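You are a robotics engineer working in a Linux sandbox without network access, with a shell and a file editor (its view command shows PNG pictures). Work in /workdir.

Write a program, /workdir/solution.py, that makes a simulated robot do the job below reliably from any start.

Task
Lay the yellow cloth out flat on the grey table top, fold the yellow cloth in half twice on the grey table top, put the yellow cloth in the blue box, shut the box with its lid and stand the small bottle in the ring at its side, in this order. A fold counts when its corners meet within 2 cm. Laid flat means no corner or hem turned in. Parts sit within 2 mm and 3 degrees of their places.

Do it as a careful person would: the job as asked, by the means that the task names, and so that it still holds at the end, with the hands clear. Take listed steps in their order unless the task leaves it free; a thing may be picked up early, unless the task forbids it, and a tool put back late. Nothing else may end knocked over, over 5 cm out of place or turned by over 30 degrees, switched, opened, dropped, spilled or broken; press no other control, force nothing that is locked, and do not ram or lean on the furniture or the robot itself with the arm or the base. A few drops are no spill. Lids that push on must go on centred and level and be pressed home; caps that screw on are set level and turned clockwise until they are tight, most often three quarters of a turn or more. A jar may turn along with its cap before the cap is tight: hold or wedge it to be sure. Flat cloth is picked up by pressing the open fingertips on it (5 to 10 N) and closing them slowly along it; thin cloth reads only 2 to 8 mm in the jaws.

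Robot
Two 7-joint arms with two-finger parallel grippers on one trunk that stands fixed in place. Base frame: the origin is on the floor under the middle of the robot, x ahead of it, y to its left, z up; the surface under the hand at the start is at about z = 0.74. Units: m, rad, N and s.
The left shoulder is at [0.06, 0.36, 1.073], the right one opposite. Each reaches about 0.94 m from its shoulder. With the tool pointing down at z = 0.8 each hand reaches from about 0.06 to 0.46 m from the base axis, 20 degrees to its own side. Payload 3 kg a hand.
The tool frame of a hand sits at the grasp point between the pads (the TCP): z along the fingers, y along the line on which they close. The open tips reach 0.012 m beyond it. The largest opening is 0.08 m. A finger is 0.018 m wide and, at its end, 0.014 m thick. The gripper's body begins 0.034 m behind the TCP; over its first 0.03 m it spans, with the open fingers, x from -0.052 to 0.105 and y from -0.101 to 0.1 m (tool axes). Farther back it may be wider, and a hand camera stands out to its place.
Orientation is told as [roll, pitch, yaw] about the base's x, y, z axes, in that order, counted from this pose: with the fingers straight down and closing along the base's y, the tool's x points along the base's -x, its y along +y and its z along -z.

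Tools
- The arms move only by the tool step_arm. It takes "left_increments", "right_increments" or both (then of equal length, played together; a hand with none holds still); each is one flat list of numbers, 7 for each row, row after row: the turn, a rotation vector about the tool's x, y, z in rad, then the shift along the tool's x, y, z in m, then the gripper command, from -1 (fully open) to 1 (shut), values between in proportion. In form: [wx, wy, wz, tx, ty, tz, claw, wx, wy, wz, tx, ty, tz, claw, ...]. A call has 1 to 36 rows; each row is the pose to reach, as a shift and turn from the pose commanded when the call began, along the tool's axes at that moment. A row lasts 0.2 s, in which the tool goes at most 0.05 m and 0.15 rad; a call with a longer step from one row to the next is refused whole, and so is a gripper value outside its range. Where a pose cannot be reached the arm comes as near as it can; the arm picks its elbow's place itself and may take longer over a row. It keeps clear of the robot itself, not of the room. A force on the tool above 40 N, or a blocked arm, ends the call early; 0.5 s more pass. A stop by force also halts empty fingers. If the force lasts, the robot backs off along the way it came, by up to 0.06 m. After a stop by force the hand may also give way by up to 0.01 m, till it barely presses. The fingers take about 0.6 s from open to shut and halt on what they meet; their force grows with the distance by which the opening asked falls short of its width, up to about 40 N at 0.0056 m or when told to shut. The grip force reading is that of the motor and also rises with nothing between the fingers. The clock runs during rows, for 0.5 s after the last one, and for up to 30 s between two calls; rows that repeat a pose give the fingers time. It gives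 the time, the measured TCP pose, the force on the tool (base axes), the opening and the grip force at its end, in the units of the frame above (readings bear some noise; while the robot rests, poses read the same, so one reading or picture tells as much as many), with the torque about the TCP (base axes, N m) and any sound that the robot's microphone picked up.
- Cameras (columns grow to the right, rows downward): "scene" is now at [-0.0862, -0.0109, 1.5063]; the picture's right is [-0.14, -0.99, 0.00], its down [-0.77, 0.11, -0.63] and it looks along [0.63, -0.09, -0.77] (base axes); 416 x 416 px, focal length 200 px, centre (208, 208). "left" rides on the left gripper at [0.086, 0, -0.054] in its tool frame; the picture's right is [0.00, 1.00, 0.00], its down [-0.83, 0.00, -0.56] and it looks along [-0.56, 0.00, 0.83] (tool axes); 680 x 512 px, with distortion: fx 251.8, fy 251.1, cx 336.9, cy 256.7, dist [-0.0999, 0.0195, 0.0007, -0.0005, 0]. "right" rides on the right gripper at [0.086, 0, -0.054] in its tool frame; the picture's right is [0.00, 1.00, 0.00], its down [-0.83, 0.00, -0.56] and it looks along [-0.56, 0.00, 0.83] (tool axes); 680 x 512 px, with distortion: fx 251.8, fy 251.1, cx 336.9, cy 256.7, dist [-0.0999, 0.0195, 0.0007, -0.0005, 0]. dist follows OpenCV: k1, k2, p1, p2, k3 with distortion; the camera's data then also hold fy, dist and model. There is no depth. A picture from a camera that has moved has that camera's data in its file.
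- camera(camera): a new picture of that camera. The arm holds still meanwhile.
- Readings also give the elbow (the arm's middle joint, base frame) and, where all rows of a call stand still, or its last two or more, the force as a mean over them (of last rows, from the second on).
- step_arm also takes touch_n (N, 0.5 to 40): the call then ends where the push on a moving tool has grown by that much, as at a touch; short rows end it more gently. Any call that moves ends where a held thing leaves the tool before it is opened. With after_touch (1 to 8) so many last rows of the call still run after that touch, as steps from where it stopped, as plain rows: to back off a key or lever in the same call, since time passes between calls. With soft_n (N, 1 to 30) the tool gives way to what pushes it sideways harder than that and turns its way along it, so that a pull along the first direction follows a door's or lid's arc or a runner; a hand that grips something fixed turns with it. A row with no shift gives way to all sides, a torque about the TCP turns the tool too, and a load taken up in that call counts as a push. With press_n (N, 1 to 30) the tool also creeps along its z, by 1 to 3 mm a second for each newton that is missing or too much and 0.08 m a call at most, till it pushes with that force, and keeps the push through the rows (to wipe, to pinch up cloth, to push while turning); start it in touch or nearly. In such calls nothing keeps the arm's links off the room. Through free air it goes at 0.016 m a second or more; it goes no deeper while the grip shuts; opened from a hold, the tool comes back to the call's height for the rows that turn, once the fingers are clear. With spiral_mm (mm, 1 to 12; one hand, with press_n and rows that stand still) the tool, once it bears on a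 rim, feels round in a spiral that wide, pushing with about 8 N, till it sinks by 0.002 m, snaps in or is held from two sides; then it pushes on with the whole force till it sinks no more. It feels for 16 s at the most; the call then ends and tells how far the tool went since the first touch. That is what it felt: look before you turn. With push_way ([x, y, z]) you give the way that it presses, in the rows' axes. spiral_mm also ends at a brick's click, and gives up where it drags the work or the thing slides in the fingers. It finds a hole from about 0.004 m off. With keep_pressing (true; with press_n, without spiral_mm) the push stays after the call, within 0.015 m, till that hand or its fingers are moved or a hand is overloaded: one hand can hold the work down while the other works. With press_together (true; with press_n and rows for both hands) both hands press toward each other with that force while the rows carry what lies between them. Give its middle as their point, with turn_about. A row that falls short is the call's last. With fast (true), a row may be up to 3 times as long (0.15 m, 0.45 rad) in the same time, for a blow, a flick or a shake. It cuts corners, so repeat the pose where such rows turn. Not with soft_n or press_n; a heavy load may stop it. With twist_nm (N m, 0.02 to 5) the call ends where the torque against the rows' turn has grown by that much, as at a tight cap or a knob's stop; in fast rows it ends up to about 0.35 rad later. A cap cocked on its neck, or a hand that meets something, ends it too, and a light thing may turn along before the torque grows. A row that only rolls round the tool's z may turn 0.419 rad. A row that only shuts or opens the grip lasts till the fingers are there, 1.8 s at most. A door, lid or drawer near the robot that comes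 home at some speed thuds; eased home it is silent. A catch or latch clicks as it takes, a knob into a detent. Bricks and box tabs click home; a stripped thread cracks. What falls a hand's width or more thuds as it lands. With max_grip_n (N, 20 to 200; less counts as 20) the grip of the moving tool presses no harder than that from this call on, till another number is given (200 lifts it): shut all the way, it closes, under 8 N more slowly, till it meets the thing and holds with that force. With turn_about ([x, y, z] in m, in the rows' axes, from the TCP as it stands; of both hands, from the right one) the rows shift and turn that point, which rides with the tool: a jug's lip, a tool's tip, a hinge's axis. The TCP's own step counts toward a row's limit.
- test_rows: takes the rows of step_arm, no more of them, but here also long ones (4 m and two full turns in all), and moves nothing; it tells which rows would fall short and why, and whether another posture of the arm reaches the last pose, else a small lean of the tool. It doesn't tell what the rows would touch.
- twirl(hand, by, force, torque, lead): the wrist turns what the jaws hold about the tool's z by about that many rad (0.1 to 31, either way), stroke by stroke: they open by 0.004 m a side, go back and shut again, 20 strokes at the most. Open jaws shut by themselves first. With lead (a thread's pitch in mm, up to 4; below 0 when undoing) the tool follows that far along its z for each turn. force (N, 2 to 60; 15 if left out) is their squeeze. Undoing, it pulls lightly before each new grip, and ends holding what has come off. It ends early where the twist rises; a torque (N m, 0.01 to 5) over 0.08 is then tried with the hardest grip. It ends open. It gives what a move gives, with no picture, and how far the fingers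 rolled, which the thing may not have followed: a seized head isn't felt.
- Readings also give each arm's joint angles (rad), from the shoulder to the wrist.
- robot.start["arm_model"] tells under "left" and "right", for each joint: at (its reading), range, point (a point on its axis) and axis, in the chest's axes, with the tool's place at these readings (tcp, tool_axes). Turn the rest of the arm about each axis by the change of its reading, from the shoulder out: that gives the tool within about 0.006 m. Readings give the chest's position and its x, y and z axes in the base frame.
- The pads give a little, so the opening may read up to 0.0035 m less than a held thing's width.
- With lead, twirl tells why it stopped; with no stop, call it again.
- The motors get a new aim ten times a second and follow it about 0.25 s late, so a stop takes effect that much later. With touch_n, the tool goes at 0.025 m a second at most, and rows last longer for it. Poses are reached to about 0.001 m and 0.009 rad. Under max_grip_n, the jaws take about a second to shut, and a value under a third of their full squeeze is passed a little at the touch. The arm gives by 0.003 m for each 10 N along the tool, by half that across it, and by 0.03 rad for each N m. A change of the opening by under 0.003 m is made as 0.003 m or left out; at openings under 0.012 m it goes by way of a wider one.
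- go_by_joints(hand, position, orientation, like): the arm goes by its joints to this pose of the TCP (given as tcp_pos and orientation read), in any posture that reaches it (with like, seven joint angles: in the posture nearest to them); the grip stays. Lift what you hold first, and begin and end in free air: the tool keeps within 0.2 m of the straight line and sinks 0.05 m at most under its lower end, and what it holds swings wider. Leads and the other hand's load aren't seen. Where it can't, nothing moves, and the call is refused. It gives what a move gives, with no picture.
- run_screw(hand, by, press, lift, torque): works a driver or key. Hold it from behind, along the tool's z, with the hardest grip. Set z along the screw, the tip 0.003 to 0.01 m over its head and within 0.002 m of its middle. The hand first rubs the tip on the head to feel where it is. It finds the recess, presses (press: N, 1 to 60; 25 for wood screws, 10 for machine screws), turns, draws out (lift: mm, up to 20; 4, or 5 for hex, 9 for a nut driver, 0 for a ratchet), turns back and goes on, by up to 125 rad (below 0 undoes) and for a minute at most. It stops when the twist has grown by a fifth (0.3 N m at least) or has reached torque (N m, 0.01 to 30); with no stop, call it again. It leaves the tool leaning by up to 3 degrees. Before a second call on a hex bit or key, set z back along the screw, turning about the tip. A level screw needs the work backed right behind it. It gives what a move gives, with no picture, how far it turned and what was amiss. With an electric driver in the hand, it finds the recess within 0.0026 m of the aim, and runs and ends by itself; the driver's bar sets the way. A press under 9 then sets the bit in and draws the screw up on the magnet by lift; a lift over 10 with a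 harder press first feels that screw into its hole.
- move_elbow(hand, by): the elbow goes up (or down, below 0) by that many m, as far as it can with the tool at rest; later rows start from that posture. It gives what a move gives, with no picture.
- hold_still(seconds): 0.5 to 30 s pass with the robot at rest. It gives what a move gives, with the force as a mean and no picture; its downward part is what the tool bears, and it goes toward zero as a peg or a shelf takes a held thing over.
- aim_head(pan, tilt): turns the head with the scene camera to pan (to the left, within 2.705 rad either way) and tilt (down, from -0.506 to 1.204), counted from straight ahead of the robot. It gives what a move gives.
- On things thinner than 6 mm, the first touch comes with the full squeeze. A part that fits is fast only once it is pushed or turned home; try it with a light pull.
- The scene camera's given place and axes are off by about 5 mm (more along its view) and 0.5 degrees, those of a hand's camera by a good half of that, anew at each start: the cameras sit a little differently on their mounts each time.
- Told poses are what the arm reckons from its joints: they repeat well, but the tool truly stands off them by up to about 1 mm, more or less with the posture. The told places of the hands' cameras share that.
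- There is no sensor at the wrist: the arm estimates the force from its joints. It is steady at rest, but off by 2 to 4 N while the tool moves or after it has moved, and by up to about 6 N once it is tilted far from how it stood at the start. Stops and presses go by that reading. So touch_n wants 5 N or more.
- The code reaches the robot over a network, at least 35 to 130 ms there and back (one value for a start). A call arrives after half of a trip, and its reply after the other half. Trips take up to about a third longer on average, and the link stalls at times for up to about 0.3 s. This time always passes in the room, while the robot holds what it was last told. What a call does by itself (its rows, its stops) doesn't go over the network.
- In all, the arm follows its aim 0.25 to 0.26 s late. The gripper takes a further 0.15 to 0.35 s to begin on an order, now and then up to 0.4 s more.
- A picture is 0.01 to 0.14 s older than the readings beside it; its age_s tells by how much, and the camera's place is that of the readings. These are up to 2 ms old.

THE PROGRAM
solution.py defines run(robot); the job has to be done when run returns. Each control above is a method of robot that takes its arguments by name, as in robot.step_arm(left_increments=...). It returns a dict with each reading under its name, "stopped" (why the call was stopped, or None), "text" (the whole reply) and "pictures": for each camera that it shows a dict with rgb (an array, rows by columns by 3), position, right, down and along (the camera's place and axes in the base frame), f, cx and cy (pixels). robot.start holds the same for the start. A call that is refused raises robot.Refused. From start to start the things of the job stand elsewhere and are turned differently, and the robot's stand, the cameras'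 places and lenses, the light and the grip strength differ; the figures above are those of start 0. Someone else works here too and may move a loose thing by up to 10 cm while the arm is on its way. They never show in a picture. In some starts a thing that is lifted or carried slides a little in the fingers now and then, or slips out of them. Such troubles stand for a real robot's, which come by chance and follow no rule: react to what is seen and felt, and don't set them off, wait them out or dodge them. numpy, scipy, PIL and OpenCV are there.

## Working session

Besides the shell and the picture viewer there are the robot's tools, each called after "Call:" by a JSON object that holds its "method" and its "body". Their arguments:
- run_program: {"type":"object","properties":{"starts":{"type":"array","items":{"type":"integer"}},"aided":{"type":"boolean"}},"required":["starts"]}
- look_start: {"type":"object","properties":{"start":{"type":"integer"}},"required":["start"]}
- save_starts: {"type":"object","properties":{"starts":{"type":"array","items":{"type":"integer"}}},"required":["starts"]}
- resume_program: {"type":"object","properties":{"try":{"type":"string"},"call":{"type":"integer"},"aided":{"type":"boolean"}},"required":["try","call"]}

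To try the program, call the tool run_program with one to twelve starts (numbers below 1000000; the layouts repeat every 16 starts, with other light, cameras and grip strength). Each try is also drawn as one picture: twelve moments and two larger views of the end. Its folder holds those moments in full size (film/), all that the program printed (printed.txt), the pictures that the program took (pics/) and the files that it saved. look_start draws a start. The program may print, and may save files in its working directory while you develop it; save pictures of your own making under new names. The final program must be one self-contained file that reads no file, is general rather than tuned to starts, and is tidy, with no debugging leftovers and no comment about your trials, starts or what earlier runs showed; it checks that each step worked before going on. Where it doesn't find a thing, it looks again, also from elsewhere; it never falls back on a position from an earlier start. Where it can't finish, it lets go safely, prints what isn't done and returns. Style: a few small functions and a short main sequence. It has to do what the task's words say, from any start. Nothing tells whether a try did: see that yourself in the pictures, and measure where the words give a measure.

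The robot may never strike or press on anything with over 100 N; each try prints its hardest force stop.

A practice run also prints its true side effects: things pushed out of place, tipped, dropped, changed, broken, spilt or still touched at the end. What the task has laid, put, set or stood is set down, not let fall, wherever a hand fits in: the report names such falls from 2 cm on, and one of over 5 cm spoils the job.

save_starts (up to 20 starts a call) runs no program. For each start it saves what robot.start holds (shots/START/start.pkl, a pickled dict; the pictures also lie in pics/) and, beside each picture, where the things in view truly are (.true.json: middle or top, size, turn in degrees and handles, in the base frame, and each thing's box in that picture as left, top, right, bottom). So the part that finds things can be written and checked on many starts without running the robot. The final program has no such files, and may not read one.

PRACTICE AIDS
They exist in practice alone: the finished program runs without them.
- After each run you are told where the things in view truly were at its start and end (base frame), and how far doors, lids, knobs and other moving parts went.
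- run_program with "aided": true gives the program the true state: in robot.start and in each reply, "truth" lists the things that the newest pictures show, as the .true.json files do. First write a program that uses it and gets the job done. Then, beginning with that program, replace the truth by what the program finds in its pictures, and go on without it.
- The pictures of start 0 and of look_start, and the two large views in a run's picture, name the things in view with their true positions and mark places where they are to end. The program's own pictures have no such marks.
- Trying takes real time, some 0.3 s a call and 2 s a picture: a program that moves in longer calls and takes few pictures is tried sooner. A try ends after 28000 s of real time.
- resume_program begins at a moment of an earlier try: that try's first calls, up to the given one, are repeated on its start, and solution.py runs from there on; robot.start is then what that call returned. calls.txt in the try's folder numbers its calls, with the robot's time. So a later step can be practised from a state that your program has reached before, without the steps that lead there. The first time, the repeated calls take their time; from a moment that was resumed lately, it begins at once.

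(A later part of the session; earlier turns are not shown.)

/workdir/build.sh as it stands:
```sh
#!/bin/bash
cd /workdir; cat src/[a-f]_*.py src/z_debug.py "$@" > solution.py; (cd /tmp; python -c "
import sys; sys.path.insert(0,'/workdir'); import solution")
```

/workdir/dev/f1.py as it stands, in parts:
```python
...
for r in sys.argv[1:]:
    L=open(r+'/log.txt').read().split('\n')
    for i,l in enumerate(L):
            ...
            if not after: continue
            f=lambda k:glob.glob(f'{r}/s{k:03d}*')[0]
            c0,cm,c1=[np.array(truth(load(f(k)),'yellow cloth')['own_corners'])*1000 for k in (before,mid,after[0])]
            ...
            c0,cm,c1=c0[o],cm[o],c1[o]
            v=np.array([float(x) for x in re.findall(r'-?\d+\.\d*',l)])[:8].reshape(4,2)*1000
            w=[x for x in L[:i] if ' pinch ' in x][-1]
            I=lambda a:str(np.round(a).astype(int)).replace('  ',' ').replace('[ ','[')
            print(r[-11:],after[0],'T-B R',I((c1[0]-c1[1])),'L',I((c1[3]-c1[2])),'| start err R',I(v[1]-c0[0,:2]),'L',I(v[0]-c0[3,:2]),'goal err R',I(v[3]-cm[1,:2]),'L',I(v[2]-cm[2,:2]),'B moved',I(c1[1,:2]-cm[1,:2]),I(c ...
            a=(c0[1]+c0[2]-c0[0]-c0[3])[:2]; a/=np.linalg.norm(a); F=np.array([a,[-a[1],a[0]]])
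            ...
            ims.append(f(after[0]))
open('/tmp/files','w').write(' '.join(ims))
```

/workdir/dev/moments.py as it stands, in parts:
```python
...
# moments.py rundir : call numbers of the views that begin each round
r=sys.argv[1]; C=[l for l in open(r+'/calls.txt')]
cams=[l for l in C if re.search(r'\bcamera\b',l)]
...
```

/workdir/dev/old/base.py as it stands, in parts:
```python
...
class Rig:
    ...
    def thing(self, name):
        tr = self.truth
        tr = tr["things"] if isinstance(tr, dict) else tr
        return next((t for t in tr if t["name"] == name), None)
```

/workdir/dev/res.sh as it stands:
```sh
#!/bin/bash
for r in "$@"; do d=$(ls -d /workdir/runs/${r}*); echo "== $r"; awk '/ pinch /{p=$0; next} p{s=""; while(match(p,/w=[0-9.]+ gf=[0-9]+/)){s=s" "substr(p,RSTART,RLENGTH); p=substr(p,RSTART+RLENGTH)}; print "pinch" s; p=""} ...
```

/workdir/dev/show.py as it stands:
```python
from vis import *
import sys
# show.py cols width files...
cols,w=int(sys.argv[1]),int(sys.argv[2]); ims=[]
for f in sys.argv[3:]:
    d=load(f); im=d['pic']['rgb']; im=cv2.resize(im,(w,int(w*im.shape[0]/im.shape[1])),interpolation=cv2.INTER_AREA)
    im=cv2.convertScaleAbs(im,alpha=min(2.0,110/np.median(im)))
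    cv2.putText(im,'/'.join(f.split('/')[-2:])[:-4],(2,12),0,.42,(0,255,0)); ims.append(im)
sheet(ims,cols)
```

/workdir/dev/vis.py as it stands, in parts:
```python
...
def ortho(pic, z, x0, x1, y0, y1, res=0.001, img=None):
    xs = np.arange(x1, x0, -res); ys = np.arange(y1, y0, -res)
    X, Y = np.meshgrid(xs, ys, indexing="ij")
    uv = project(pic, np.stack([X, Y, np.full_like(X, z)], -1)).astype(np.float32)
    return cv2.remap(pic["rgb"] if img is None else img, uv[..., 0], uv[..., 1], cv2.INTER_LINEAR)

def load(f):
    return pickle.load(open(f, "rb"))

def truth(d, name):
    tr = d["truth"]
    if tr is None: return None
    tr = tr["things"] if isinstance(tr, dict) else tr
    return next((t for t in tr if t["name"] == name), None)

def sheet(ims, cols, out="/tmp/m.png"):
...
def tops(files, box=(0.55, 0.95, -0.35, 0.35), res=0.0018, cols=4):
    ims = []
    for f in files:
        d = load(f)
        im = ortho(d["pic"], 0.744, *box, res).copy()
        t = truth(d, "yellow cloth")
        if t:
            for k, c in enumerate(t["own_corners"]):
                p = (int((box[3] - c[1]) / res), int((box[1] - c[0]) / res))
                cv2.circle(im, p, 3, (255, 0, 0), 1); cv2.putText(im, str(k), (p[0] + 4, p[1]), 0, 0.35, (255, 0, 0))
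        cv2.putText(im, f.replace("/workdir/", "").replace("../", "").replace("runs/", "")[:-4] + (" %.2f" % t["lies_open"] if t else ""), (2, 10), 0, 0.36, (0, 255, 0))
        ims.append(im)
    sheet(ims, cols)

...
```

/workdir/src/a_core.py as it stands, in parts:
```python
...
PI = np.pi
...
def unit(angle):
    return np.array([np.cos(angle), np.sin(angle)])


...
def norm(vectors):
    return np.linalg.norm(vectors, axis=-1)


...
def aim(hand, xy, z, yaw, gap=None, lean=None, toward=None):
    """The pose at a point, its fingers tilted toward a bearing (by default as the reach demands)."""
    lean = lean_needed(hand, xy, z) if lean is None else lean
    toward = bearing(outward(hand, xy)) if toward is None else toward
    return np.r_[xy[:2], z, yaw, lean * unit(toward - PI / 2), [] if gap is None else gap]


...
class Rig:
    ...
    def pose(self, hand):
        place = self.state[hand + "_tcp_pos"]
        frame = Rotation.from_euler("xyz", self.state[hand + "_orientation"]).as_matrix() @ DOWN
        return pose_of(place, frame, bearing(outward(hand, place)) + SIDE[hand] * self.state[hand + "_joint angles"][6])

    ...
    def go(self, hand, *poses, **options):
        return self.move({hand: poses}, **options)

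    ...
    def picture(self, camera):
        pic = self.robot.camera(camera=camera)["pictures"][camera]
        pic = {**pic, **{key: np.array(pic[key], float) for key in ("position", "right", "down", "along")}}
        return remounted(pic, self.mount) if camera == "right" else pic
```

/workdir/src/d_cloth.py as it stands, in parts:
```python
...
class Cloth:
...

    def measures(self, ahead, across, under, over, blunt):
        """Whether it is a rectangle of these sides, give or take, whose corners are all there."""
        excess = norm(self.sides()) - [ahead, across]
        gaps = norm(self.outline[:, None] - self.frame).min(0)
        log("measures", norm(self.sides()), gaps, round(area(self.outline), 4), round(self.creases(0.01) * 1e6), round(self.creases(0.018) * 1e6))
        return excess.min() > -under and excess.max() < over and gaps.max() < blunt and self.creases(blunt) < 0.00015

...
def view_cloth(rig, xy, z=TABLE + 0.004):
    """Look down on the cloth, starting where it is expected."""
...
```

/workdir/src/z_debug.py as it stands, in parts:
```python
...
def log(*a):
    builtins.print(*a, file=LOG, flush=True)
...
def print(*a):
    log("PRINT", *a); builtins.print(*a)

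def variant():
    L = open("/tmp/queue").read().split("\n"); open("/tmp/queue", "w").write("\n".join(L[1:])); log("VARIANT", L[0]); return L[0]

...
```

View /tmp/m.png

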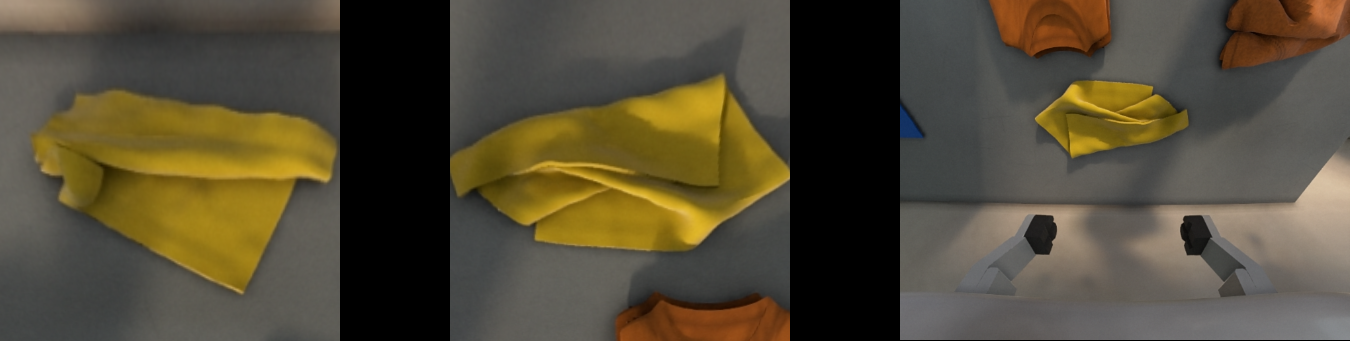

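```bash
cd /workdir/dev && python - <<'E'
from vis import *
ims=[]
for f in sorted(glob.glob('../runs/091_start4/s*view_cloth*')):
    d=load(f); t=truth(d,'yellow cloth'); c=t['centre']
    if t['lies_open']>0.98 and len(ims)<3: ims.append(ortho(d['pic'],0.744,c[0]-.17,c[0]+.17,c[1]-.17,c[1]+.17))
for f in ['080_start0/s027*']:
    d=load(glob.glob('../runs/'+f)[0]); c=truth(d,'yellow cloth')['centre']; ims.append(ortho(d['pic'],0.758,c[0]-.12,c[0]+.12,c[1]-.12,c[1]+.12,0.0007))
sheet(ims,4)
E
```

```text
(no output)
```

View /tmp/m.png

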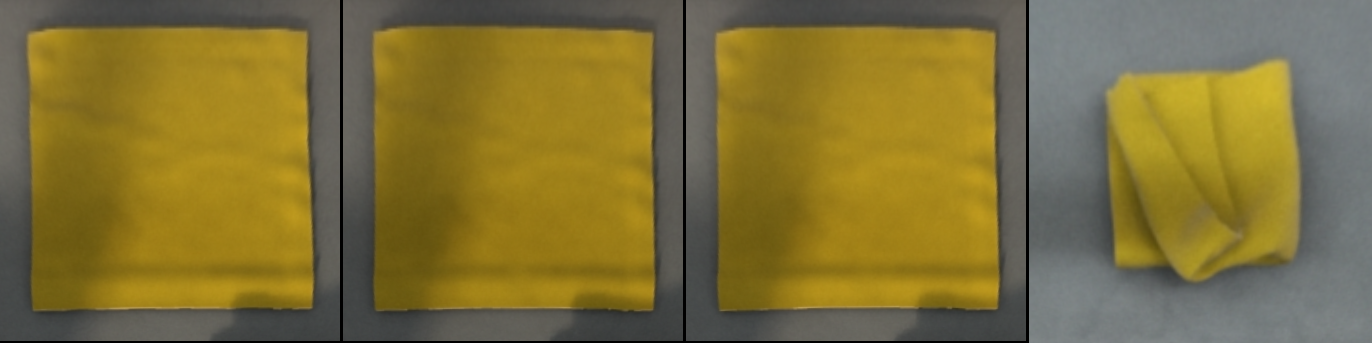

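```bash
cd /workdir && cat > dev/f2.py <<'E'
from vis import *
import sys,re
# f2.py rundirs : second-fold errors in the strip's axes, relative to the bottom pair's middle
ims=[]
for r in sys.argv[1:]:
    L=open(r+'/log.txt').read().split('\n'); cams=[l.split()[0] for l in open(r+'/calls.txt') if 'camera' in l]
    for i,l in enumerate(L):
        if l.startswith('FOLD') and "'left'" not in l:
            n=lambda l:int(l.split()[1])
            before=[n(x) for x in L[:i] if x.startswith('  shot') and 'view_cloth' in x][-1]
            mid=[n(x) for x in L[:i] if x.startswith('  shot')][-1]
            after=[n(x) for x in L[i:] if x.startswith('  shot') and 'view_cloth' in x]
            if not after: continue
            f=lambda k:glob.glob(f'{r}/s{k:03d}*')[0]
            c0,cm,c1=[np.array(truth(load(f(k)),'yellow cloth')['own_corners'])*1000 for k in (before,mid,after[0])]
            o=np.argsort(c0[:,1]); o=[*sorted(o[:2],key=lambda k:c0[k,2]),*sorted(o[2:],key=lambda k:-c0[k,2])]
            c0,cm,c1=c0[o],cm[o],c1[o]
            v=np.array([float(x) for x in re.findall(r'-?\d+\.\d*',l)])[:4].reshape(2,2)*1000
            w=[x for x in L[:i] if ' pinch ' in x][-1]; z=np.r_[c1[2:,:2].mean(0),740]
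            I=lambda a:'('+','.join(str(int(round(x))) for x in a)+')'
            m=[x for x in L[i:] if x.startswith('measures')][:1]
            print(r[-11:],'call',cams[mid-1] if len(cams)>=mid else '','Btop Ttop Tbot Bbot',*[I(p-z) for p in c1],'err',I((c1[:2].mean(0)-z)[:2]),'max',round(np.linalg.norm(c1[:,None,:2]-c1[:,:2],axis=-1).max()),'goal',I(v[1]-z[:2]),'slid',I(c1[2:,:2].mean(0)-cm[2:,:2].mean(0)),*re.findall(r'w=([0-9.]+)',w),re.sub(r'\s+',' ',m[0])[9:26] if m else '')
            ims.append(f(after[0]))
open('/tmp/files','w').write(' '.join(ims))
E
cd dev; python f2.py ../runs/080_start* ../runs/091_start*; grep -E "^FOLD \{'right" ../runs/080_start7/log.txt ../runs/091_start[25]/log.txt | sed -E 's/array//g; s/ +/ /g'; for r in 080_start7 091_start2 091_start5; do grep -B3 -E "^FOLD \{'right" ../runs/$r/log.txt | grep " fold " | tail -1 | cut -c1-80; done
```

```text
/080_start0 call 172 Btop Ttop Tbot Bbot (-15,-64,40) (-19,-14,50) (-7,4,8) (7,-4,3) err (-17,-39) max 68 goal (-13,3) slid (1,1) 0.0084 [0.1476 0.1311] [
/080_start0 call 259 Btop Ttop Tbot Bbot (9,-15,22) (10,-3,17) (-2,2,11) (2,-2,6) err (10,-9) max 20 goal (0,8) slid (0,0) 0.0072 [0.151 0.141] [0.
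/080_start1 call 130 Btop Ttop Tbot Bbot (5,-12,22) (4,0,13) (-5,4,9) (5,-4,4) err (4,-6) max 20 goal (-6,9) slid (0,0) 0.008 [0.1451 0.1402] [
/080_start1 call 249 Btop Ttop Tbot Bbot (-22,16,16) (-6,22,5) (-4,7,5) (4,-7,5) err (-14,19) max 34 goal (-6,13) slid (1,-2) 0.0097 [0.1447 0.1451] [
/080_start3 call 117 Btop Ttop Tbot Bbot (6,-8,27) (20,-8,14) (-6,8,10) (6,-8,3) err (13,-8) max 29 goal (-4,11) slid (0,0) 0.0082 [0.1521 0.145 ] [
/080_start7 call 114 Btop Ttop Tbot Bbot (12,0,22) (8,16,10) (0,0,8) (0,0,3) err (10,8) max 18 goal (4,3) slid (1,0) 0.0092 [0.1581 0.15 ] [0
/091_start2 call 154 Btop Ttop Tbot Bbot (-6,14,18) (-15,30,7) (-5,2,9) (5,-2,3) err (-10,22) max 38 goal (-4,6) slid (2,0) 0.0086 [0.1424 0.1555] [
/091_start5 call 156 Btop Ttop Tbot Bbot (-14,-14,24) (-10,-2,16) (0,3,10) (0,-3,3) err (-12,-8) max 21 goal (-7,1) slid (0,-1) 0.0091 [0.146 0.143] [0.
/091_start8 call 223 Btop Ttop Tbot Bbot (-1,-14,25) (-1,2,21) (-4,2,13) (4,-2,4) err (-1,-6) max 17 goal (-1,6) slid (0,0) 0.0071 [0.1447 0.1451] [
../runs/080_start7/log.txt:FOLD {'right': ([ 0.764, -0.141])} {'right': ([0.7988, 0.0239])}
../runs/091_start2/log.txt:FOLD {'right': ([ 0.8206, -0.1453])} {'right': ([0.8125, 0.0226])} {'right': ([ 0.0117, -0.1045])}
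../runs/091_start5/log.txt:FOLD {'right': ([ 0.8259, -0.138 ])} {'right': ([0.8199, 0.04 ])} {'right': ([ 0.0063, -0.0956])}
t=254.2 fold R [ 0.709 -0.085  0.85  -0.035  0.     0.003] F=[-0.9, 0.2, -1.2] w
t=338.9 fold R [ 0.761 -0.091  0.851  0.044  0.002 -0.006] F=[0.8, 1.7, 0.0] w=0
t=346.6 fold R [ 0.767 -0.084  0.851  0.042 -0.     0.004] F=[-1.8, -2.0, -0.1] 
```

```bash
cd /workdir && cat > dev/e31.py <<'E'
def err(g, tag):
    c = np.array(g.thing("yellow cloth")["own_corners"]) * 1000
    if tag == "mid":
        o = np.argsort(-c[:, 2]); g.order = o
    c = c[g.order]; z = [*c[2:, :2].mean(0), 740]
    log("ERR", tag, *(c - z).round().astype(int), "hand", (g.pose("right")[:3] * 1000 - z).round(), "max", norm(c[:, None, :2] - c[:, :2]).max().round())

def run(robot):
    g = Rig(robot); h = "right"; goal, legs, shots = eval(variant()); yaw = g.pose(h)[3]
    way, hold = unit(yaw + PI / 2), -0.057 * unit(yaw)
    P = lambda on, z, *gap: aim(h, np.array(goal) + hold + on * way, z, yaw, *gap)
    g.picture(h, "side"); err(g, "mid")
    for leg in legs:
        step = leg.pop() if not isinstance(leg[-1], tuple) else 0.012
        g.go(h, *(P(*p) for p in leg), step=step, hold=2 * (len(leg) == 1 and len(leg[0]) == 3))
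        if shots: g.picture(h, "side"); err(g, "leg")
    c = view_cloth(g, np.array(goal) - 0.07, 0.758); err(g, "after")
E
./build.sh dev/e31.py; cat > /tmp/queue <<'E'
(0.8125, 0.0226), [[(-0.087,0.812),(-0.072,0.783),0.02],[(-0.072,0.783,0.02)],[(-0.052,0.783,0.045)],[(-0.032,0.783)],[(-0.012,0.783)],[(-0.002,0.833)]], True
(0.8199, 0.04), [[(-0.087,0.812),(-0.072,0.783),0.02],[(-0.072,0.783,0.02)],[(-0.052,0.783,0.045)],[(-0.032,0.783)],[(-0.012,0.783)],[(-0.002,0.833)]], True
E
```

```text
(no output)
```

Call:
{"method": "resume_program", "body": {"try": "091_start2", "call": 154, "aided": true}}

```text
start 2: the program ran to its end; ended at 349 s after 16 calls; force stops 0; side effects: none; picture: runs/092_start2/film.png
truly, at the start (base frame, m): yellow cloth middle [0.575, -0.395, 0.758], its own corners [[0.554, -0.398, 0.743], [0.521, -0.511, 0.746], [0.656, -0.467, 0.744], [0.679, -0.354, 0.743]], 37% lying open; grey table top top [0.647, -0.153, 0.74], turned 90.0 degrees; cloth box top [0.423, -0.613, 0.744], turned -88.0 degrees; blue box middle [0.423, -0.631, 0.762], turned -88.0 degrees; blue lid middle [0.817, -0.675, 0.757], turned 21.0 degrees; small bottle middle [0.567, -0.757, 0.787], turned 131.0 degrees; folded orange t-shirt middle [0.499, -0.115, 0.771], turned -89.0 degrees; folded orange t-shirt middle [0.502, -0.11, 0.75], turned -91.0 degrees; orange t-shirt middle [0.524, 0.284, 0.766], its own corners (two of the hem, then the upper outer ends) [[0.542, 0.277, 0.741], [0.508, 0.335, 0.741], [0.486, 0.371, 0.745], [0.59, 0.211, 0.741]], the middle of its top edge [0.524, 0.399, 0.741], 24% lying open
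truly, at the end (base frame, m): yellow cloth middle [0.75, -0.041, 0.753], its own corners [[0.821, 0.014, 0.743], [0.811, 0.019, 0.749], [0.801, 0.046, 0.747], [0.811, 0.029, 0.758]], 28% lying open; grey table top top [0.647, -0.153, 0.74], turned 90.0 degrees; cloth box top [0.423, -0.613, 0.744], turned -88.0 degrees; blue box middle [0.423, -0.631, 0.762], turned -88.0 degrees; blue lid middle [0.817, -0.675, 0.757], turned 21.0 degrees; orange t-shirt middle [0.524, 0.284, 0.766], its own corners (two of the hem, then the upper outer ends) [[0.542, 0.277, 0.741], [0.508, 0.335, 0.741], [0.486, 0.371, 0.745], [0.59, 0.211, 0.741]], the middle of its top edge [0.524, 0.399, 0.741], 24% lying open; folded orange t-shirt middle [0.499, -0.115, 0.771], turned -89.0 degrees; folded orange t-shirt middle [0.502, -0.11, 0.75], turned -91.0 degrees
```

Call:
{"method": "resume_program", "body": {"try": "091_start5", "call": 156, "aided": true}}

```text
start 5: the program ran to its end; ended at 357 s after 16 calls; force stops 0; side effects: none; picture: runs/093_start5/film.png
truly, at the start (base frame, m): yellow cloth middle [0.549, -0.379, 0.756], its own corners [[0.525, -0.385, 0.742], [0.553, -0.503, 0.746], [0.616, -0.476, 0.744], [0.629, -0.308, 0.743]], 40% lying open; grey table top top [0.647, -0.153, 0.74], turned 90.0 degrees; cloth box top [0.404, -0.668, 0.744], turned -94.0 degrees; blue box middle [0.403, -0.686, 0.762], turned -94.0 degrees; blue lid middle [0.726, -0.623, 0.757], turned 92.0 degrees; small bottle middle [0.581, -0.8, 0.787], turned 46.0 degrees; folded orange t-shirt middle [0.499, -0.115, 0.771], turned -89.0 degrees; folded orange t-shirt middle [0.502, -0.11, 0.75], turned -91.0 degrees; orange t-shirt middle [0.524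, 0.284, 0.766], its own corners (two of the hem, then the upper outer ends) [[0.542, 0.277, 0.741], [0.508, 0.335, 0.741], [0.486, 0.371, 0.745], [0.59, 0.211, 0.741]], the middle of its top edge [0.524, 0.399, 0.741], 24% lying open
truly, at the end (base frame, m): yellow cloth middle [0.759, -0.033, 0.752], its own corners [[0.828, 0.035, 0.743], [0.813, 0.024, 0.764], [0.817, 0.036, 0.756], [0.826, 0.04, 0.75]], 29% lying open; grey table top top [0.647, -0.153, 0.74], turned 90.0 degrees; blue box middle [0.403, -0.686, 0.762], turned -94.0 degrees; blue lid middle [0.726, -0.623, 0.757], turned 92.0 degrees; orange t-shirt middle [0.524, 0.284, 0.766], its own corners (two of the hem, then the upper outer ends) [[0.542, 0.277, 0.741], [0.508, 0.335, 0.741], [0.486, 0.371, 0.745], [0.59, 0.211, 0.741]], the middle of its top edge [0.524, 0.399, 0.741], 24% lying open; folded orange t-shirt middle [0.499, -0.115, 0.771], turned -89.0 degrees; folded orange t-shirt middle [0.502, -0.11, 0.75], turned -91.0 degrees
```

```bash
cd /workdir; dev/res.sh 092 093 | grep -v VARIANT; cd dev; cat > sd.py <<'E'
from vis import *
import sys
ims=[];n=0
for r in sys.argv[1:]:
    r=glob.glob(f'../runs/{r}_start*')[0]; row=[cv2.resize(load(f)['pic']['rgb'][170:450,190:500],(225,203),interpolation=cv2.INTER_AREA) for f in sorted(glob.glob(r+'/s*side.pkl'))]
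    ims.append([cv2.convertScaleAbs(i,alpha=min(2.0,200/np.percentile(i[...,0],90))) for i in row]); n=max(n,len(row))
sheet([i for row in ims for i in row+[np.zeros((9,9,3),np.uint8)]*(n-len(row))],n)
E
python sd.py 092 093
```

```text
== 092
ERR mid [-8 -130 106] [-2 -126 94] [-6 2 18] [6 -2 3] hand [-54. -108. 111.] max 132.0
ERR leg [-10 -88 39] [-4 -84 30] [-6 2 18] [6 -2 3] hand [-56. -68. 43.] max 91.0
ERR leg [-8 -89 44] [-2 -88 34] [-6 2 18] [6 -2 3] hand [-56. -68. 43.] max 91.0
ERR leg [-2 -61 41] [3 -68 29] [-6 2 17] [6 -2 3] hand [-57. -48. 43.] max 71.0
ERR leg [-4 -38 41] [0 -46 35] [-6 2 15] [6 -2 3] hand [-58. -29. 42.] max 49.0
ERR leg [-9 -4 39] [-5 -32 45] [-5 2 11] [5 -2 3] hand [-60. -8. 44.] max 34.0
ERR leg [-15 30 7] [-5 12 18] [-5 2 9] [5 -2 3] hand [-60. 1. 92.] max 38.0
ERR after [-15 30 7] [-5 12 18] [-5 2 9] [5 -2 3] hand [-134. -64. 310.] max 38.0
== 093
ERR mid [-10 -146 112] [-15 -142 84] [-1 3 11] [1 -3 4] hand [-59. -124. 111.] max 149.0
ERR leg [-7 -89 47] [-14 -93 26] [-1 3 11] [1 -3 4] hand [-60. -74. 44.] max 97.0
ERR leg [-8 -86 53] [-14 -90 27] [0 2 11] [0 -2 4] hand [-60. -72. 43.] max 94.0
ERR leg [-5 -52 49] [-14 -76 40] [-1 2 11] [1 -2 4] hand [-62. -52. 43.] max 79.0
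ERR leg [-13 -16 41] [-18 -66 45] [-1 2 11] [1 -2 4] hand [-62. -32. 44.] max 71.0
ERR leg [-11 -2 21] [-17 -38 49] [-1 2 11] [1 -2 4] hand [-64. -12. 42.] max 44.0
ERR leg [-10 -2 16] [-14 -14 24] [-1 2 10] [1 -2 3] hand [-64. -2. 93.] max 21.0
ERR after [-10 -2 16] [-14 -14 24] [-1 2 10] [1 -2 3] hand [-137. -68. 311.] max 21.0
```

View /tmp/m.png

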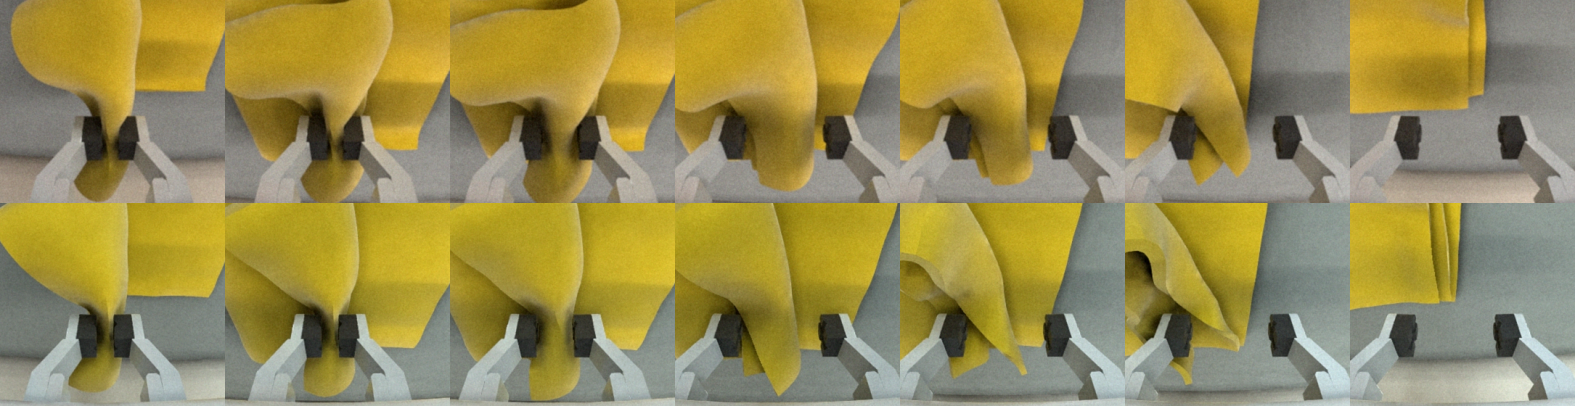

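```bash
cd /workdir && python - <<'E'
V=["[[(-0.087,0.812),(-0.072,0.783),0.02],[(-0.072,0.783,0.02)],[(-0.052,0.783,0.045),(-0.04,0.785),(-0.01,0.808),(0,0.833)]]",
"[[(-0.087,0.812),(-0.072,0.777),0.02],[(-0.072,0.777,0.02)],[(-0.06,0.783,0.04),(-0.04,0.795),(-0.01,0.8),(0,0.833)]]"]
open('/tmp/queue','w').write("".join(f"{g}, {v}, False\n" for v in V for g in ("(0.8125, 0.0226)","(0.8199, 0.04)")))
E
```

```text
(no output)
```

Call:
{"method": "resume_program", "body": {"try": "091_start2", "call": 154, "aided": true}}

```text
start 2: the program ran to its end; ended at 347 s after 7 calls; force stops 0; side effects: none; picture: runs/094_start2/film.png
truly, at the start (base frame, m): yellow cloth middle [0.575, -0.395, 0.758], its own corners [[0.554, -0.398, 0.743], [0.521, -0.511, 0.746], [0.656, -0.467, 0.744], [0.679, -0.354, 0.743]], 37% lying open; grey table top top [0.647, -0.153, 0.74], turned 90.0 degrees; cloth box top [0.423, -0.613, 0.744], turned -88.0 degrees; blue box middle [0.423, -0.631, 0.762], turned -88.0 degrees; blue lid middle [0.817, -0.675, 0.757], turned 21.0 degrees; small bottle middle [0.567, -0.757, 0.787], turned 131.0 degrees; folded orange t-shirt middle [0.499, -0.115, 0.771], turned -89.0 degrees; folded orange t-shirt middle [0.502, -0.11, 0.75], turned -91.0 degrees; orange t-shirt middle [0.524, 0.284, 0.766], its own corners (two of the hem, then the upper outer ends) [[0.542, 0.277, 0.741], [0.508, 0.335, 0.741], [0.486, 0.371, 0.745], [0.59, 0.211, 0.741]], the middle of its top edge [0.524, 0.399, 0.741], 24% lying open
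truly, at the end (base frame, m): yellow cloth middle [0.751, -0.049, 0.755], its own corners [[0.821, 0.014, 0.743], [0.81, 0.018, 0.756], [0.812, -0.027, 0.781], [0.817, -0.037, 0.774]], 25% lying open; grey table top top [0.647, -0.153, 0.74], turned 90.0 degrees; cloth box top [0.423, -0.613, 0.744], turned -88.0 degrees; blue box middle [0.423, -0.631, 0.762], turned -88.0 degrees; blue lid middle [0.817, -0.675, 0.757], turned 21.0 degrees; orange t-shirt middle [0.524, 0.284, 0.766], its own corners (two of the hem, then the upper outer ends) [[0.542, 0.277, 0.741], [0.508, 0.335, 0.741], [0.486, 0.371, 0.745], [0.59, 0.211, 0.741]], the middle of its top edge [0.524, 0.399, 0.741], 24% lying open; folded orange t-shirt middle [0.499, -0.115, 0.771], turned -89.0 degrees; folded orange t-shirt middle [0.502, -0.11, 0.75], turned -91.0 degrees
```

Call:
{"method": "resume_program", "body": {"try": "091_start5", "call": 156, "aided": true}}

```text
start 5: the program ran to its end; ended at 355 s after 7 calls; force stops 0; side effects: none; picture: runs/095_start5/film.png
truly, at the start (base frame, m): yellow cloth middle [0.549, -0.379, 0.756], its own corners [[0.525, -0.385, 0.742], [0.553, -0.503, 0.746], [0.616, -0.476, 0.744], [0.629, -0.308, 0.743]], 40% lying open; grey table top top [0.647, -0.153, 0.74], turned 90.0 degrees; cloth box top [0.404, -0.668, 0.744], turned -94.0 degrees; blue box middle [0.403, -0.686, 0.762], turned -94.0 degrees; blue lid middle [0.726, -0.623, 0.757], turned 92.0 degrees; small bottle middle [0.581, -0.8, 0.787], turned 46.0 degrees; folded orange t-shirt middle [0.499, -0.115, 0.771], turned -89.0 degrees; folded orange t-shirt middle [0.502, -0.11, 0.75], turned -91.0 degrees; orange t-shirt middle [0.524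, 0.284, 0.766], its own corners (two of the hem, then the upper outer ends) [[0.542, 0.277, 0.741], [0.508, 0.335, 0.741], [0.486, 0.371, 0.745], [0.59, 0.211, 0.741]], the middle of its top edge [0.524, 0.399, 0.741], 24% lying open
truly, at the end (base frame, m): yellow cloth middle [0.759, -0.032, 0.752], its own corners [[0.827, 0.036, 0.743], [0.812, 0.025, 0.764], [0.817, 0.037, 0.756], [0.826, 0.042, 0.75]], 28% lying open; grey table top top [0.647, -0.153, 0.74], turned 90.0 degrees; blue box middle [0.403, -0.686, 0.762], turned -94.0 degrees; blue lid middle [0.726, -0.623, 0.757], turned 92.0 degrees; orange t-shirt middle [0.524, 0.284, 0.766], its own corners (two of the hem, then the upper outer ends) [[0.542, 0.277, 0.741], [0.508, 0.335, 0.741], [0.486, 0.371, 0.745], [0.59, 0.211, 0.741]], the middle of its top edge [0.524, 0.399, 0.741], 24% lying open; folded orange t-shirt middle [0.499, -0.115, 0.771], turned -89.0 degrees; folded orange t-shirt middle [0.502, -0.11, 0.75], turned -91.0 degrees
```

Call:
{"method": "resume_program", "body": {"try": "091_start2", "call": 154, "aided": true}}

```text
start 2: the program ran to its end; ended at 347 s after 7 calls; force stops 0; side effects: none; picture: runs/096_start2/film.png
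truly, at the start (base frame, m): yellow cloth middle [0.575, -0.395, 0.758], its own corners [[0.554, -0.398, 0.743], [0.521, -0.511, 0.746], [0.656, -0.467, 0.744], [0.679, -0.354, 0.743]], 37% lying open; grey table top top [0.647, -0.153, 0.74], turned 90.0 degrees; cloth box top [0.423, -0.613, 0.744], turned -88.0 degrees; blue box middle [0.423, -0.631, 0.762], turned -88.0 degrees; blue lid middle [0.817, -0.675, 0.757], turned 21.0 degrees; small bottle middle [0.567, -0.757, 0.787], turned 131.0 degrees; folded orange t-shirt middle [0.499, -0.115, 0.771], turned -89.0 degrees; folded orange t-shirt middle [0.502, -0.11, 0.75], turned -91.0 degrees; orange t-shirt middle [0.524, 0.284, 0.766], its own corners (two of the hem, then the upper outer ends) [[0.542, 0.277, 0.741], [0.508, 0.335, 0.741], [0.486, 0.371, 0.745], [0.59, 0.211, 0.741]], the middle of its top edge [0.524, 0.399, 0.741], 24% lying open
truly, at the end (base frame, m): yellow cloth middle [0.752, -0.048, 0.756], its own corners [[0.823, 0.018, 0.743], [0.811, 0.023, 0.757], [0.814, -0.049, 0.78], [0.819, -0.055, 0.769]], 24% lying open; grey table top top [0.647, -0.153, 0.74], turned 90.0 degrees; cloth box top [0.423, -0.613, 0.744], turned -88.0 degrees; blue box middle [0.423, -0.631, 0.762], turned -88.0 degrees; blue lid middle [0.817, -0.675, 0.757], turned 21.0 degrees; orange t-shirt middle [0.524, 0.284, 0.766], its own corners (two of the hem, then the upper outer ends) [[0.542, 0.277, 0.741], [0.508, 0.335, 0.741], [0.486, 0.371, 0.745], [0.59, 0.211, 0.741]], the middle of its top edge [0.524, 0.399, 0.741], 24% lying open; folded orange t-shirt middle [0.499, -0.115, 0.771], turned -89.0 degrees; folded orange t-shirt middle [0.502, -0.11, 0.75], turned -91.0 degrees
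```

Call:
{"method": "resume_program", "body": {"try": "091_start5", "call": 156, "aided": true}}

```text
start 5: the program ran to its end; ended at 355 s after 7 calls; force stops 0; side effects: none; picture: runs/097_start5/film.png
truly, at the start (base frame, m): yellow cloth middle [0.549, -0.379, 0.756], its own corners [[0.525, -0.385, 0.742], [0.553, -0.503, 0.746], [0.616, -0.476, 0.744], [0.629, -0.308, 0.743]], 40% lying open; grey table top top [0.647, -0.153, 0.74], turned 90.0 degrees; cloth box top [0.404, -0.668, 0.744], turned -94.0 degrees; blue box middle [0.403, -0.686, 0.762], turned -94.0 degrees; blue lid middle [0.726, -0.623, 0.757], turned 92.0 degrees; small bottle middle [0.581, -0.8, 0.787], turned 46.0 degrees; folded orange t-shirt middle [0.499, -0.115, 0.771], turned -89.0 degrees; folded orange t-shirt middle [0.502, -0.11, 0.75], turned -91.0 degrees; orange t-shirt middle [0.524, 0.284, 0.766], its own corners (two of the hem, then the upper outer ends) [[0.542, 0.277, 0.741], [0.508, 0.335, 0.741], [0.486, 0.371, 0.745], [0.59, 0.211, 0.741]], the middle of its top edge [0.524, 0.399, 0.741], 24% lying open
truly, at the end (base frame, m): yellow cloth middle [0.759, -0.041, 0.752], its own corners [[0.83, 0.027, 0.743], [0.811, 0.016, 0.764], [0.814, 0.028, 0.756], [0.828, 0.032, 0.75]], 29% lying open; grey table top top [0.647, -0.153, 0.74], turned 90.0 degrees; blue box middle [0.403, -0.686, 0.762], turned -94.0 degrees; blue lid middle [0.726, -0.623, 0.757], turned 92.0 degrees; orange t-shirt middle [0.524, 0.284, 0.766], its own corners (two of the hem, then the upper outer ends) [[0.542, 0.277, 0.741], [0.508, 0.335, 0.741], [0.486, 0.371, 0.745], [0.59, 0.211, 0.741]], the middle of its top edge [0.524, 0.399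, 0.741], 24% lying open; folded orange t-shirt middle [0.499, -0.115, 0.771], turned -89.0 degrees; folded orange t-shirt middle [0.502, -0.11, 0.75], turned -91.0 degrees
```

```bash
cd /workdir; dev/res.sh 094 095 096 097 | grep -v "VARIANT\|mid"
```

```text
== 094
ERR after [-4 -43 41] [2 -53 34] [-6 2 16] [6 -2 3] hand [-133. -64. 310.] max 55.0
== 095
ERR after [-10 -2 16] [-14 -14 24] [0 3 10] [0 -3 3] hand [-137. -69. 310.] max 22.0
== 096
ERR after [-3 -70 40] [2 -76 29] [-6 2 17] [6 -2 3] hand [-135. -67. 310.] max 78.0
== 097
ERR after [-15 -2 16] [-18 -14 24] [-1 2 10] [1 -2 3] hand [-139. -60. 309.] max 23.0
```

```bash
cd /workdir && python - <<'E'
A="[(-0.087,0.812),(-0.072,0.783),0.02],[(-0.072,0.783,0.02)],"
V=["["+A+"[(-0.052,0.783,0.045),(-0.012,0.783),(-0.002,0.833),0.049]]",
"[[(-0.087,0.812),(-0.072,0.79),0.02],[(-0.077,0.79,0.02)],[(-0.102,0.79,0.07)],[(-0.005,0.786),(0.005,0.833)]]",
"[[(-0.087,0.812),(-0.072,0.787,None,0.35,1.61),0.02],[(-0.072,0.787,0.02,0.35,1.61),(-0.072,0.787,0.02,0.35,1.61),(-0.072,0.787,0.02,0.35,1.61)],[(-0.052,0.789,0.045,0.35,1.61),(-0.012,0.789,None,0.35,1.61),(-0.002,0.833,None,0.35,1.61)]]",
"[[(-0.087,0.812),(-0.072,0.775),0.02],[(-0.072,0.775,0.02)],[(-0.052,0.777,0.045),(-0.012,0.777),(-0.002,0.833)]]"]
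open('/tmp/queue','w').write("".join(f"{g}, {v}, False\n" for v in V for g in ("(0.8125, 0.0226)",)))
E
```

```text
(no output)
```

Call:
{"method": "resume_program", "body": {"try": "091_start2", "call": 154, "aided": true}}

```text
start 2: the program ran to its end; ended at 347 s after 7 calls; force stops 0; side effects: none; picture: runs/098_start2/film.png
truly, at the start (base frame, m): yellow cloth middle [0.575, -0.395, 0.758], its own corners [[0.554, -0.398, 0.743], [0.521, -0.511, 0.746], [0.656, -0.467, 0.744], [0.679, -0.354, 0.743]], 37% lying open; grey table top top [0.647, -0.153, 0.74], turned 90.0 degrees; cloth box top [0.423, -0.613, 0.744], turned -88.0 degrees; blue box middle [0.423, -0.631, 0.762], turned -88.0 degrees; blue lid middle [0.817, -0.675, 0.757], turned 21.0 degrees; small bottle middle [0.567, -0.757, 0.787], turned 131.0 degrees; folded orange t-shirt middle [0.499, -0.115, 0.771], turned -89.0 degrees; folded orange t-shirt middle [0.502, -0.11, 0.75], turned -91.0 degrees; orange t-shirt middle [0.524, 0.284, 0.766], its own corners (two of the hem, then the upper outer ends) [[0.542, 0.277, 0.741], [0.508, 0.335, 0.741], [0.486, 0.371, 0.745], [0.59, 0.211, 0.741]], the middle of its top edge [0.524, 0.399, 0.741], 24% lying open
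truly, at the end (base frame, m): yellow cloth middle [0.75, -0.039, 0.753], its own corners [[0.82, 0.015, 0.743], [0.811, 0.021, 0.749], [0.8, 0.047, 0.746], [0.808, 0.033, 0.757]], 28% lying open; grey table top top [0.647, -0.153, 0.74], turned 90.0 degrees; cloth box top [0.423, -0.613, 0.744], turned -88.0 degrees; blue box middle [0.423, -0.631, 0.762], turned -88.0 degrees; blue lid middle [0.817, -0.675, 0.757], turned 21.0 degrees; orange t-shirt middle [0.524, 0.284, 0.766], its own corners (two of the hem, then the upper outer ends) [[0.542, 0.277, 0.741], [0.508, 0.335, 0.741], [0.486, 0.371, 0.745], [0.59, 0.211, 0.741]], the middle of its top edge [0.524, 0.399, 0.741], 24% lying open; folded orange t-shirt middle [0.499, -0.115, 0.771], turned -89.0 degrees; folded orange t-shirt middle [0.502, -0.11, 0.75], turned -91.0 degrees
```

Call:
{"method": "resume_program", "body": {"try": "091_start2", "call": 154, "aided": true}}

```text
start 2: the program ran to its end; ended at 349 s after 8 calls; force stops 0; side effects: none; picture: runs/099_start2/film.png
truly, at the start (base frame, m): yellow cloth middle [0.575, -0.395, 0.758], its own corners [[0.554, -0.398, 0.743], [0.521, -0.511, 0.746], [0.656, -0.467, 0.744], [0.679, -0.354, 0.743]], 37% lying open; grey table top top [0.647, -0.153, 0.74], turned 90.0 degrees; cloth box top [0.423, -0.613, 0.744], turned -88.0 degrees; blue box middle [0.423, -0.631, 0.762], turned -88.0 degrees; blue lid middle [0.817, -0.675, 0.757], turned 21.0 degrees; small bottle middle [0.567, -0.757, 0.787], turned 131.0 degrees; folded orange t-shirt middle [0.499, -0.115, 0.771], turned -89.0 degrees; folded orange t-shirt middle [0.502, -0.11, 0.75], turned -91.0 degrees; orange t-shirt middle [0.524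, 0.284, 0.766], its own corners (two of the hem, then the upper outer ends) [[0.542, 0.277, 0.741], [0.508, 0.335, 0.741], [0.486, 0.371, 0.745], [0.59, 0.211, 0.741]], the middle of its top edge [0.524, 0.399, 0.741], 24% lying open
truly, at the end (base frame, m): yellow cloth middle [0.752, -0.047, 0.755], its own corners [[0.821, 0.014, 0.743], [0.811, 0.019, 0.752], [0.815, -0.002, 0.784], [0.817, -0.016, 0.78]], 26% lying open; grey table top top [0.647, -0.153, 0.74], turned 90.0 degrees; cloth box top [0.423, -0.613, 0.744], turned -88.0 degrees; blue box middle [0.423, -0.631, 0.762], turned -88.0 degrees; blue lid middle [0.817, -0.675, 0.757], turned 21.0 degrees; orange t-shirt middle [0.524, 0.284, 0.766], its own corners (two of the hem, then the upper outer ends) [[0.542, 0.277, 0.741], [0.508, 0.335, 0.741], [0.486, 0.371, 0.745], [0.59, 0.211, 0.741]], the middle of its top edge [0.524, 0.399, 0.741], 24% lying open; folded orange t-shirt middle [0.499, -0.115, 0.771], turned -89.0 degrees; folded orange t-shirt middle [0.502, -0.11, 0.75], turned -91.0 degrees
```

Call:
{"method": "resume_program", "body": {"try": "091_start2", "call": 154, "aided": true}}

```text
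start 2: the program ran to its end; ended at 347 s after 7 calls; force stops 0; side effects: none; picture: runs/100_start2/film.png
truly, at the start (base frame, m): yellow cloth middle [0.575, -0.395, 0.758], its own corners [[0.554, -0.398, 0.743], [0.521, -0.511, 0.746], [0.656, -0.467, 0.744], [0.679, -0.354, 0.743]], 37% lying open; grey table top top [0.647, -0.153, 0.74], turned 90.0 degrees; cloth box top [0.423, -0.613, 0.744], turned -88.0 degrees; blue box middle [0.423, -0.631, 0.762], turned -88.0 degrees; blue lid middle [0.817, -0.675, 0.757], turned 21.0 degrees; small bottle middle [0.567, -0.757, 0.787], turned 131.0 degrees; folded orange t-shirt middle [0.499, -0.115, 0.771], turned -89.0 degrees; folded orange t-shirt middle [0.502, -0.11, 0.75], turned -91.0 degrees; orange t-shirt middle [0.524, 0.284, 0.766], its own corners (two of the hem, then the upper outer ends) [[0.542, 0.277, 0.741], [0.508, 0.335, 0.741], [0.486, 0.371, 0.745], [0.59, 0.211, 0.741]], the middle of its top edge [0.524, 0.399, 0.741], 24% lying open
truly, at the end (base frame, m): yellow cloth middle [0.75, -0.037, 0.753], its own corners [[0.82, 0.018, 0.743], [0.81, 0.023, 0.749], [0.8, 0.05, 0.746], [0.808, 0.036, 0.759]], 28% lying open; grey table top top [0.647, -0.153, 0.74], turned 90.0 degrees; cloth box top [0.423, -0.613, 0.744], turned -88.0 degrees; blue box middle [0.423, -0.631, 0.762], turned -88.0 degrees; blue lid middle [0.817, -0.675, 0.757], turned 21.0 degrees; orange t-shirt middle [0.524, 0.284, 0.766], its own corners (two of the hem, then the upper outer ends) [[0.542, 0.277, 0.741], [0.508, 0.335, 0.741], [0.486, 0.371, 0.745], [0.59, 0.211, 0.741]], the middle of its top edge [0.524, 0.399, 0.741], 24% lying open; folded orange t-shirt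 middle [0.499, -0.115, 0.771], turned -89.0 degrees; folded orange t-shirt middle [0.502, -0.11, 0.75], turned -91.0 degrees
```

Call:
{"method": "resume_program", "body": {"try": "091_start2", "call": 154, "aided": true}}

```text
start 2: the program ran to its end; ended at 347 s after 7 calls; force stops 0; side effects: none; picture: runs/101_start2/film.png
truly, at the start (base frame, m): yellow cloth middle [0.575, -0.395, 0.758], its own corners [[0.554, -0.398, 0.743], [0.521, -0.511, 0.746], [0.656, -0.467, 0.744], [0.679, -0.354, 0.743]], 37% lying open; grey table top top [0.647, -0.153, 0.74], turned 90.0 degrees; cloth box top [0.423, -0.613, 0.744], turned -88.0 degrees; blue box middle [0.423, -0.631, 0.762], turned -88.0 degrees; blue lid middle [0.817, -0.675, 0.757], turned 21.0 degrees; small bottle middle [0.567, -0.757, 0.787], turned 131.0 degrees; folded orange t-shirt middle [0.499, -0.115, 0.771], turned -89.0 degrees; folded orange t-shirt middle [0.502, -0.11, 0.75], turned -91.0 degrees; orange t-shirt middle [0.524, 0.284, 0.766], its own corners (two of the hem, then the upper outer ends) [[0.542, 0.277, 0.741], [0.508, 0.335, 0.741], [0.486, 0.371, 0.745], [0.59, 0.211, 0.741]], the middle of its top edge [0.524, 0.399, 0.741], 24% lying open
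truly, at the end (base frame, m): yellow cloth middle [0.75, -0.002, 0.756], its own corners [[0.82, 0.064, 0.743], [0.808, 0.068, 0.757], [0.813, -0.001, 0.78], [0.817, -0.009, 0.769]], 25% lying open; grey table top top [0.647, -0.153, 0.74], turned 90.0 degrees; cloth box top [0.423, -0.613, 0.744], turned -88.0 degrees; blue box middle [0.423, -0.631, 0.762], turned -88.0 degrees; blue lid middle [0.817, -0.675, 0.757], turned 21.0 degrees; orange t-shirt middle [0.524, 0.284, 0.766], its own corners (two of the hem, then the upper outer ends) [[0.542, 0.277, 0.741], [0.508, 0.335, 0.741], [0.486, 0.371, 0.745], [0.59, 0.211, 0.741]], the middle of its top edge [0.524, 0.399, 0.741], 24% lying open; folded orange t-shirt middle [0.499, -0.115, 0.771], turned -89.0 degrees; folded orange t-shirt middle [0.502, -0.11, 0.75], turned -91.0 degrees
```

```bash
cd /workdir; dev/res.sh 098 099 100 101 | grep -v "VARIANT\|mid"; cd dev; python show.py 4 400 ../runs/092*/s00[2457]* ../runs/093*/s00[2457]*
```

```text
== 098
ERR after [-16 29 6] [-8 15 17] [-4 3 9] [4 -3 3] hand [-133. -65. 310.] max 38.0
== 099
ERR after [-1 -18 44] [1 -32 40] [-5 2 12] [5 -2 3] hand [-134. -64. 310.] max 36.0
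== 100
ERR after [-15 30 6] [-7 16 19] [-5 2 9] [5 -2 3] hand [-132. -68. 310.] max 38.0
== 101
ERR after [-1 -67 40] [3 -75 29] [-6 2 17] [6 -2 3] hand [-132. -112. 310.] max 78.0
```

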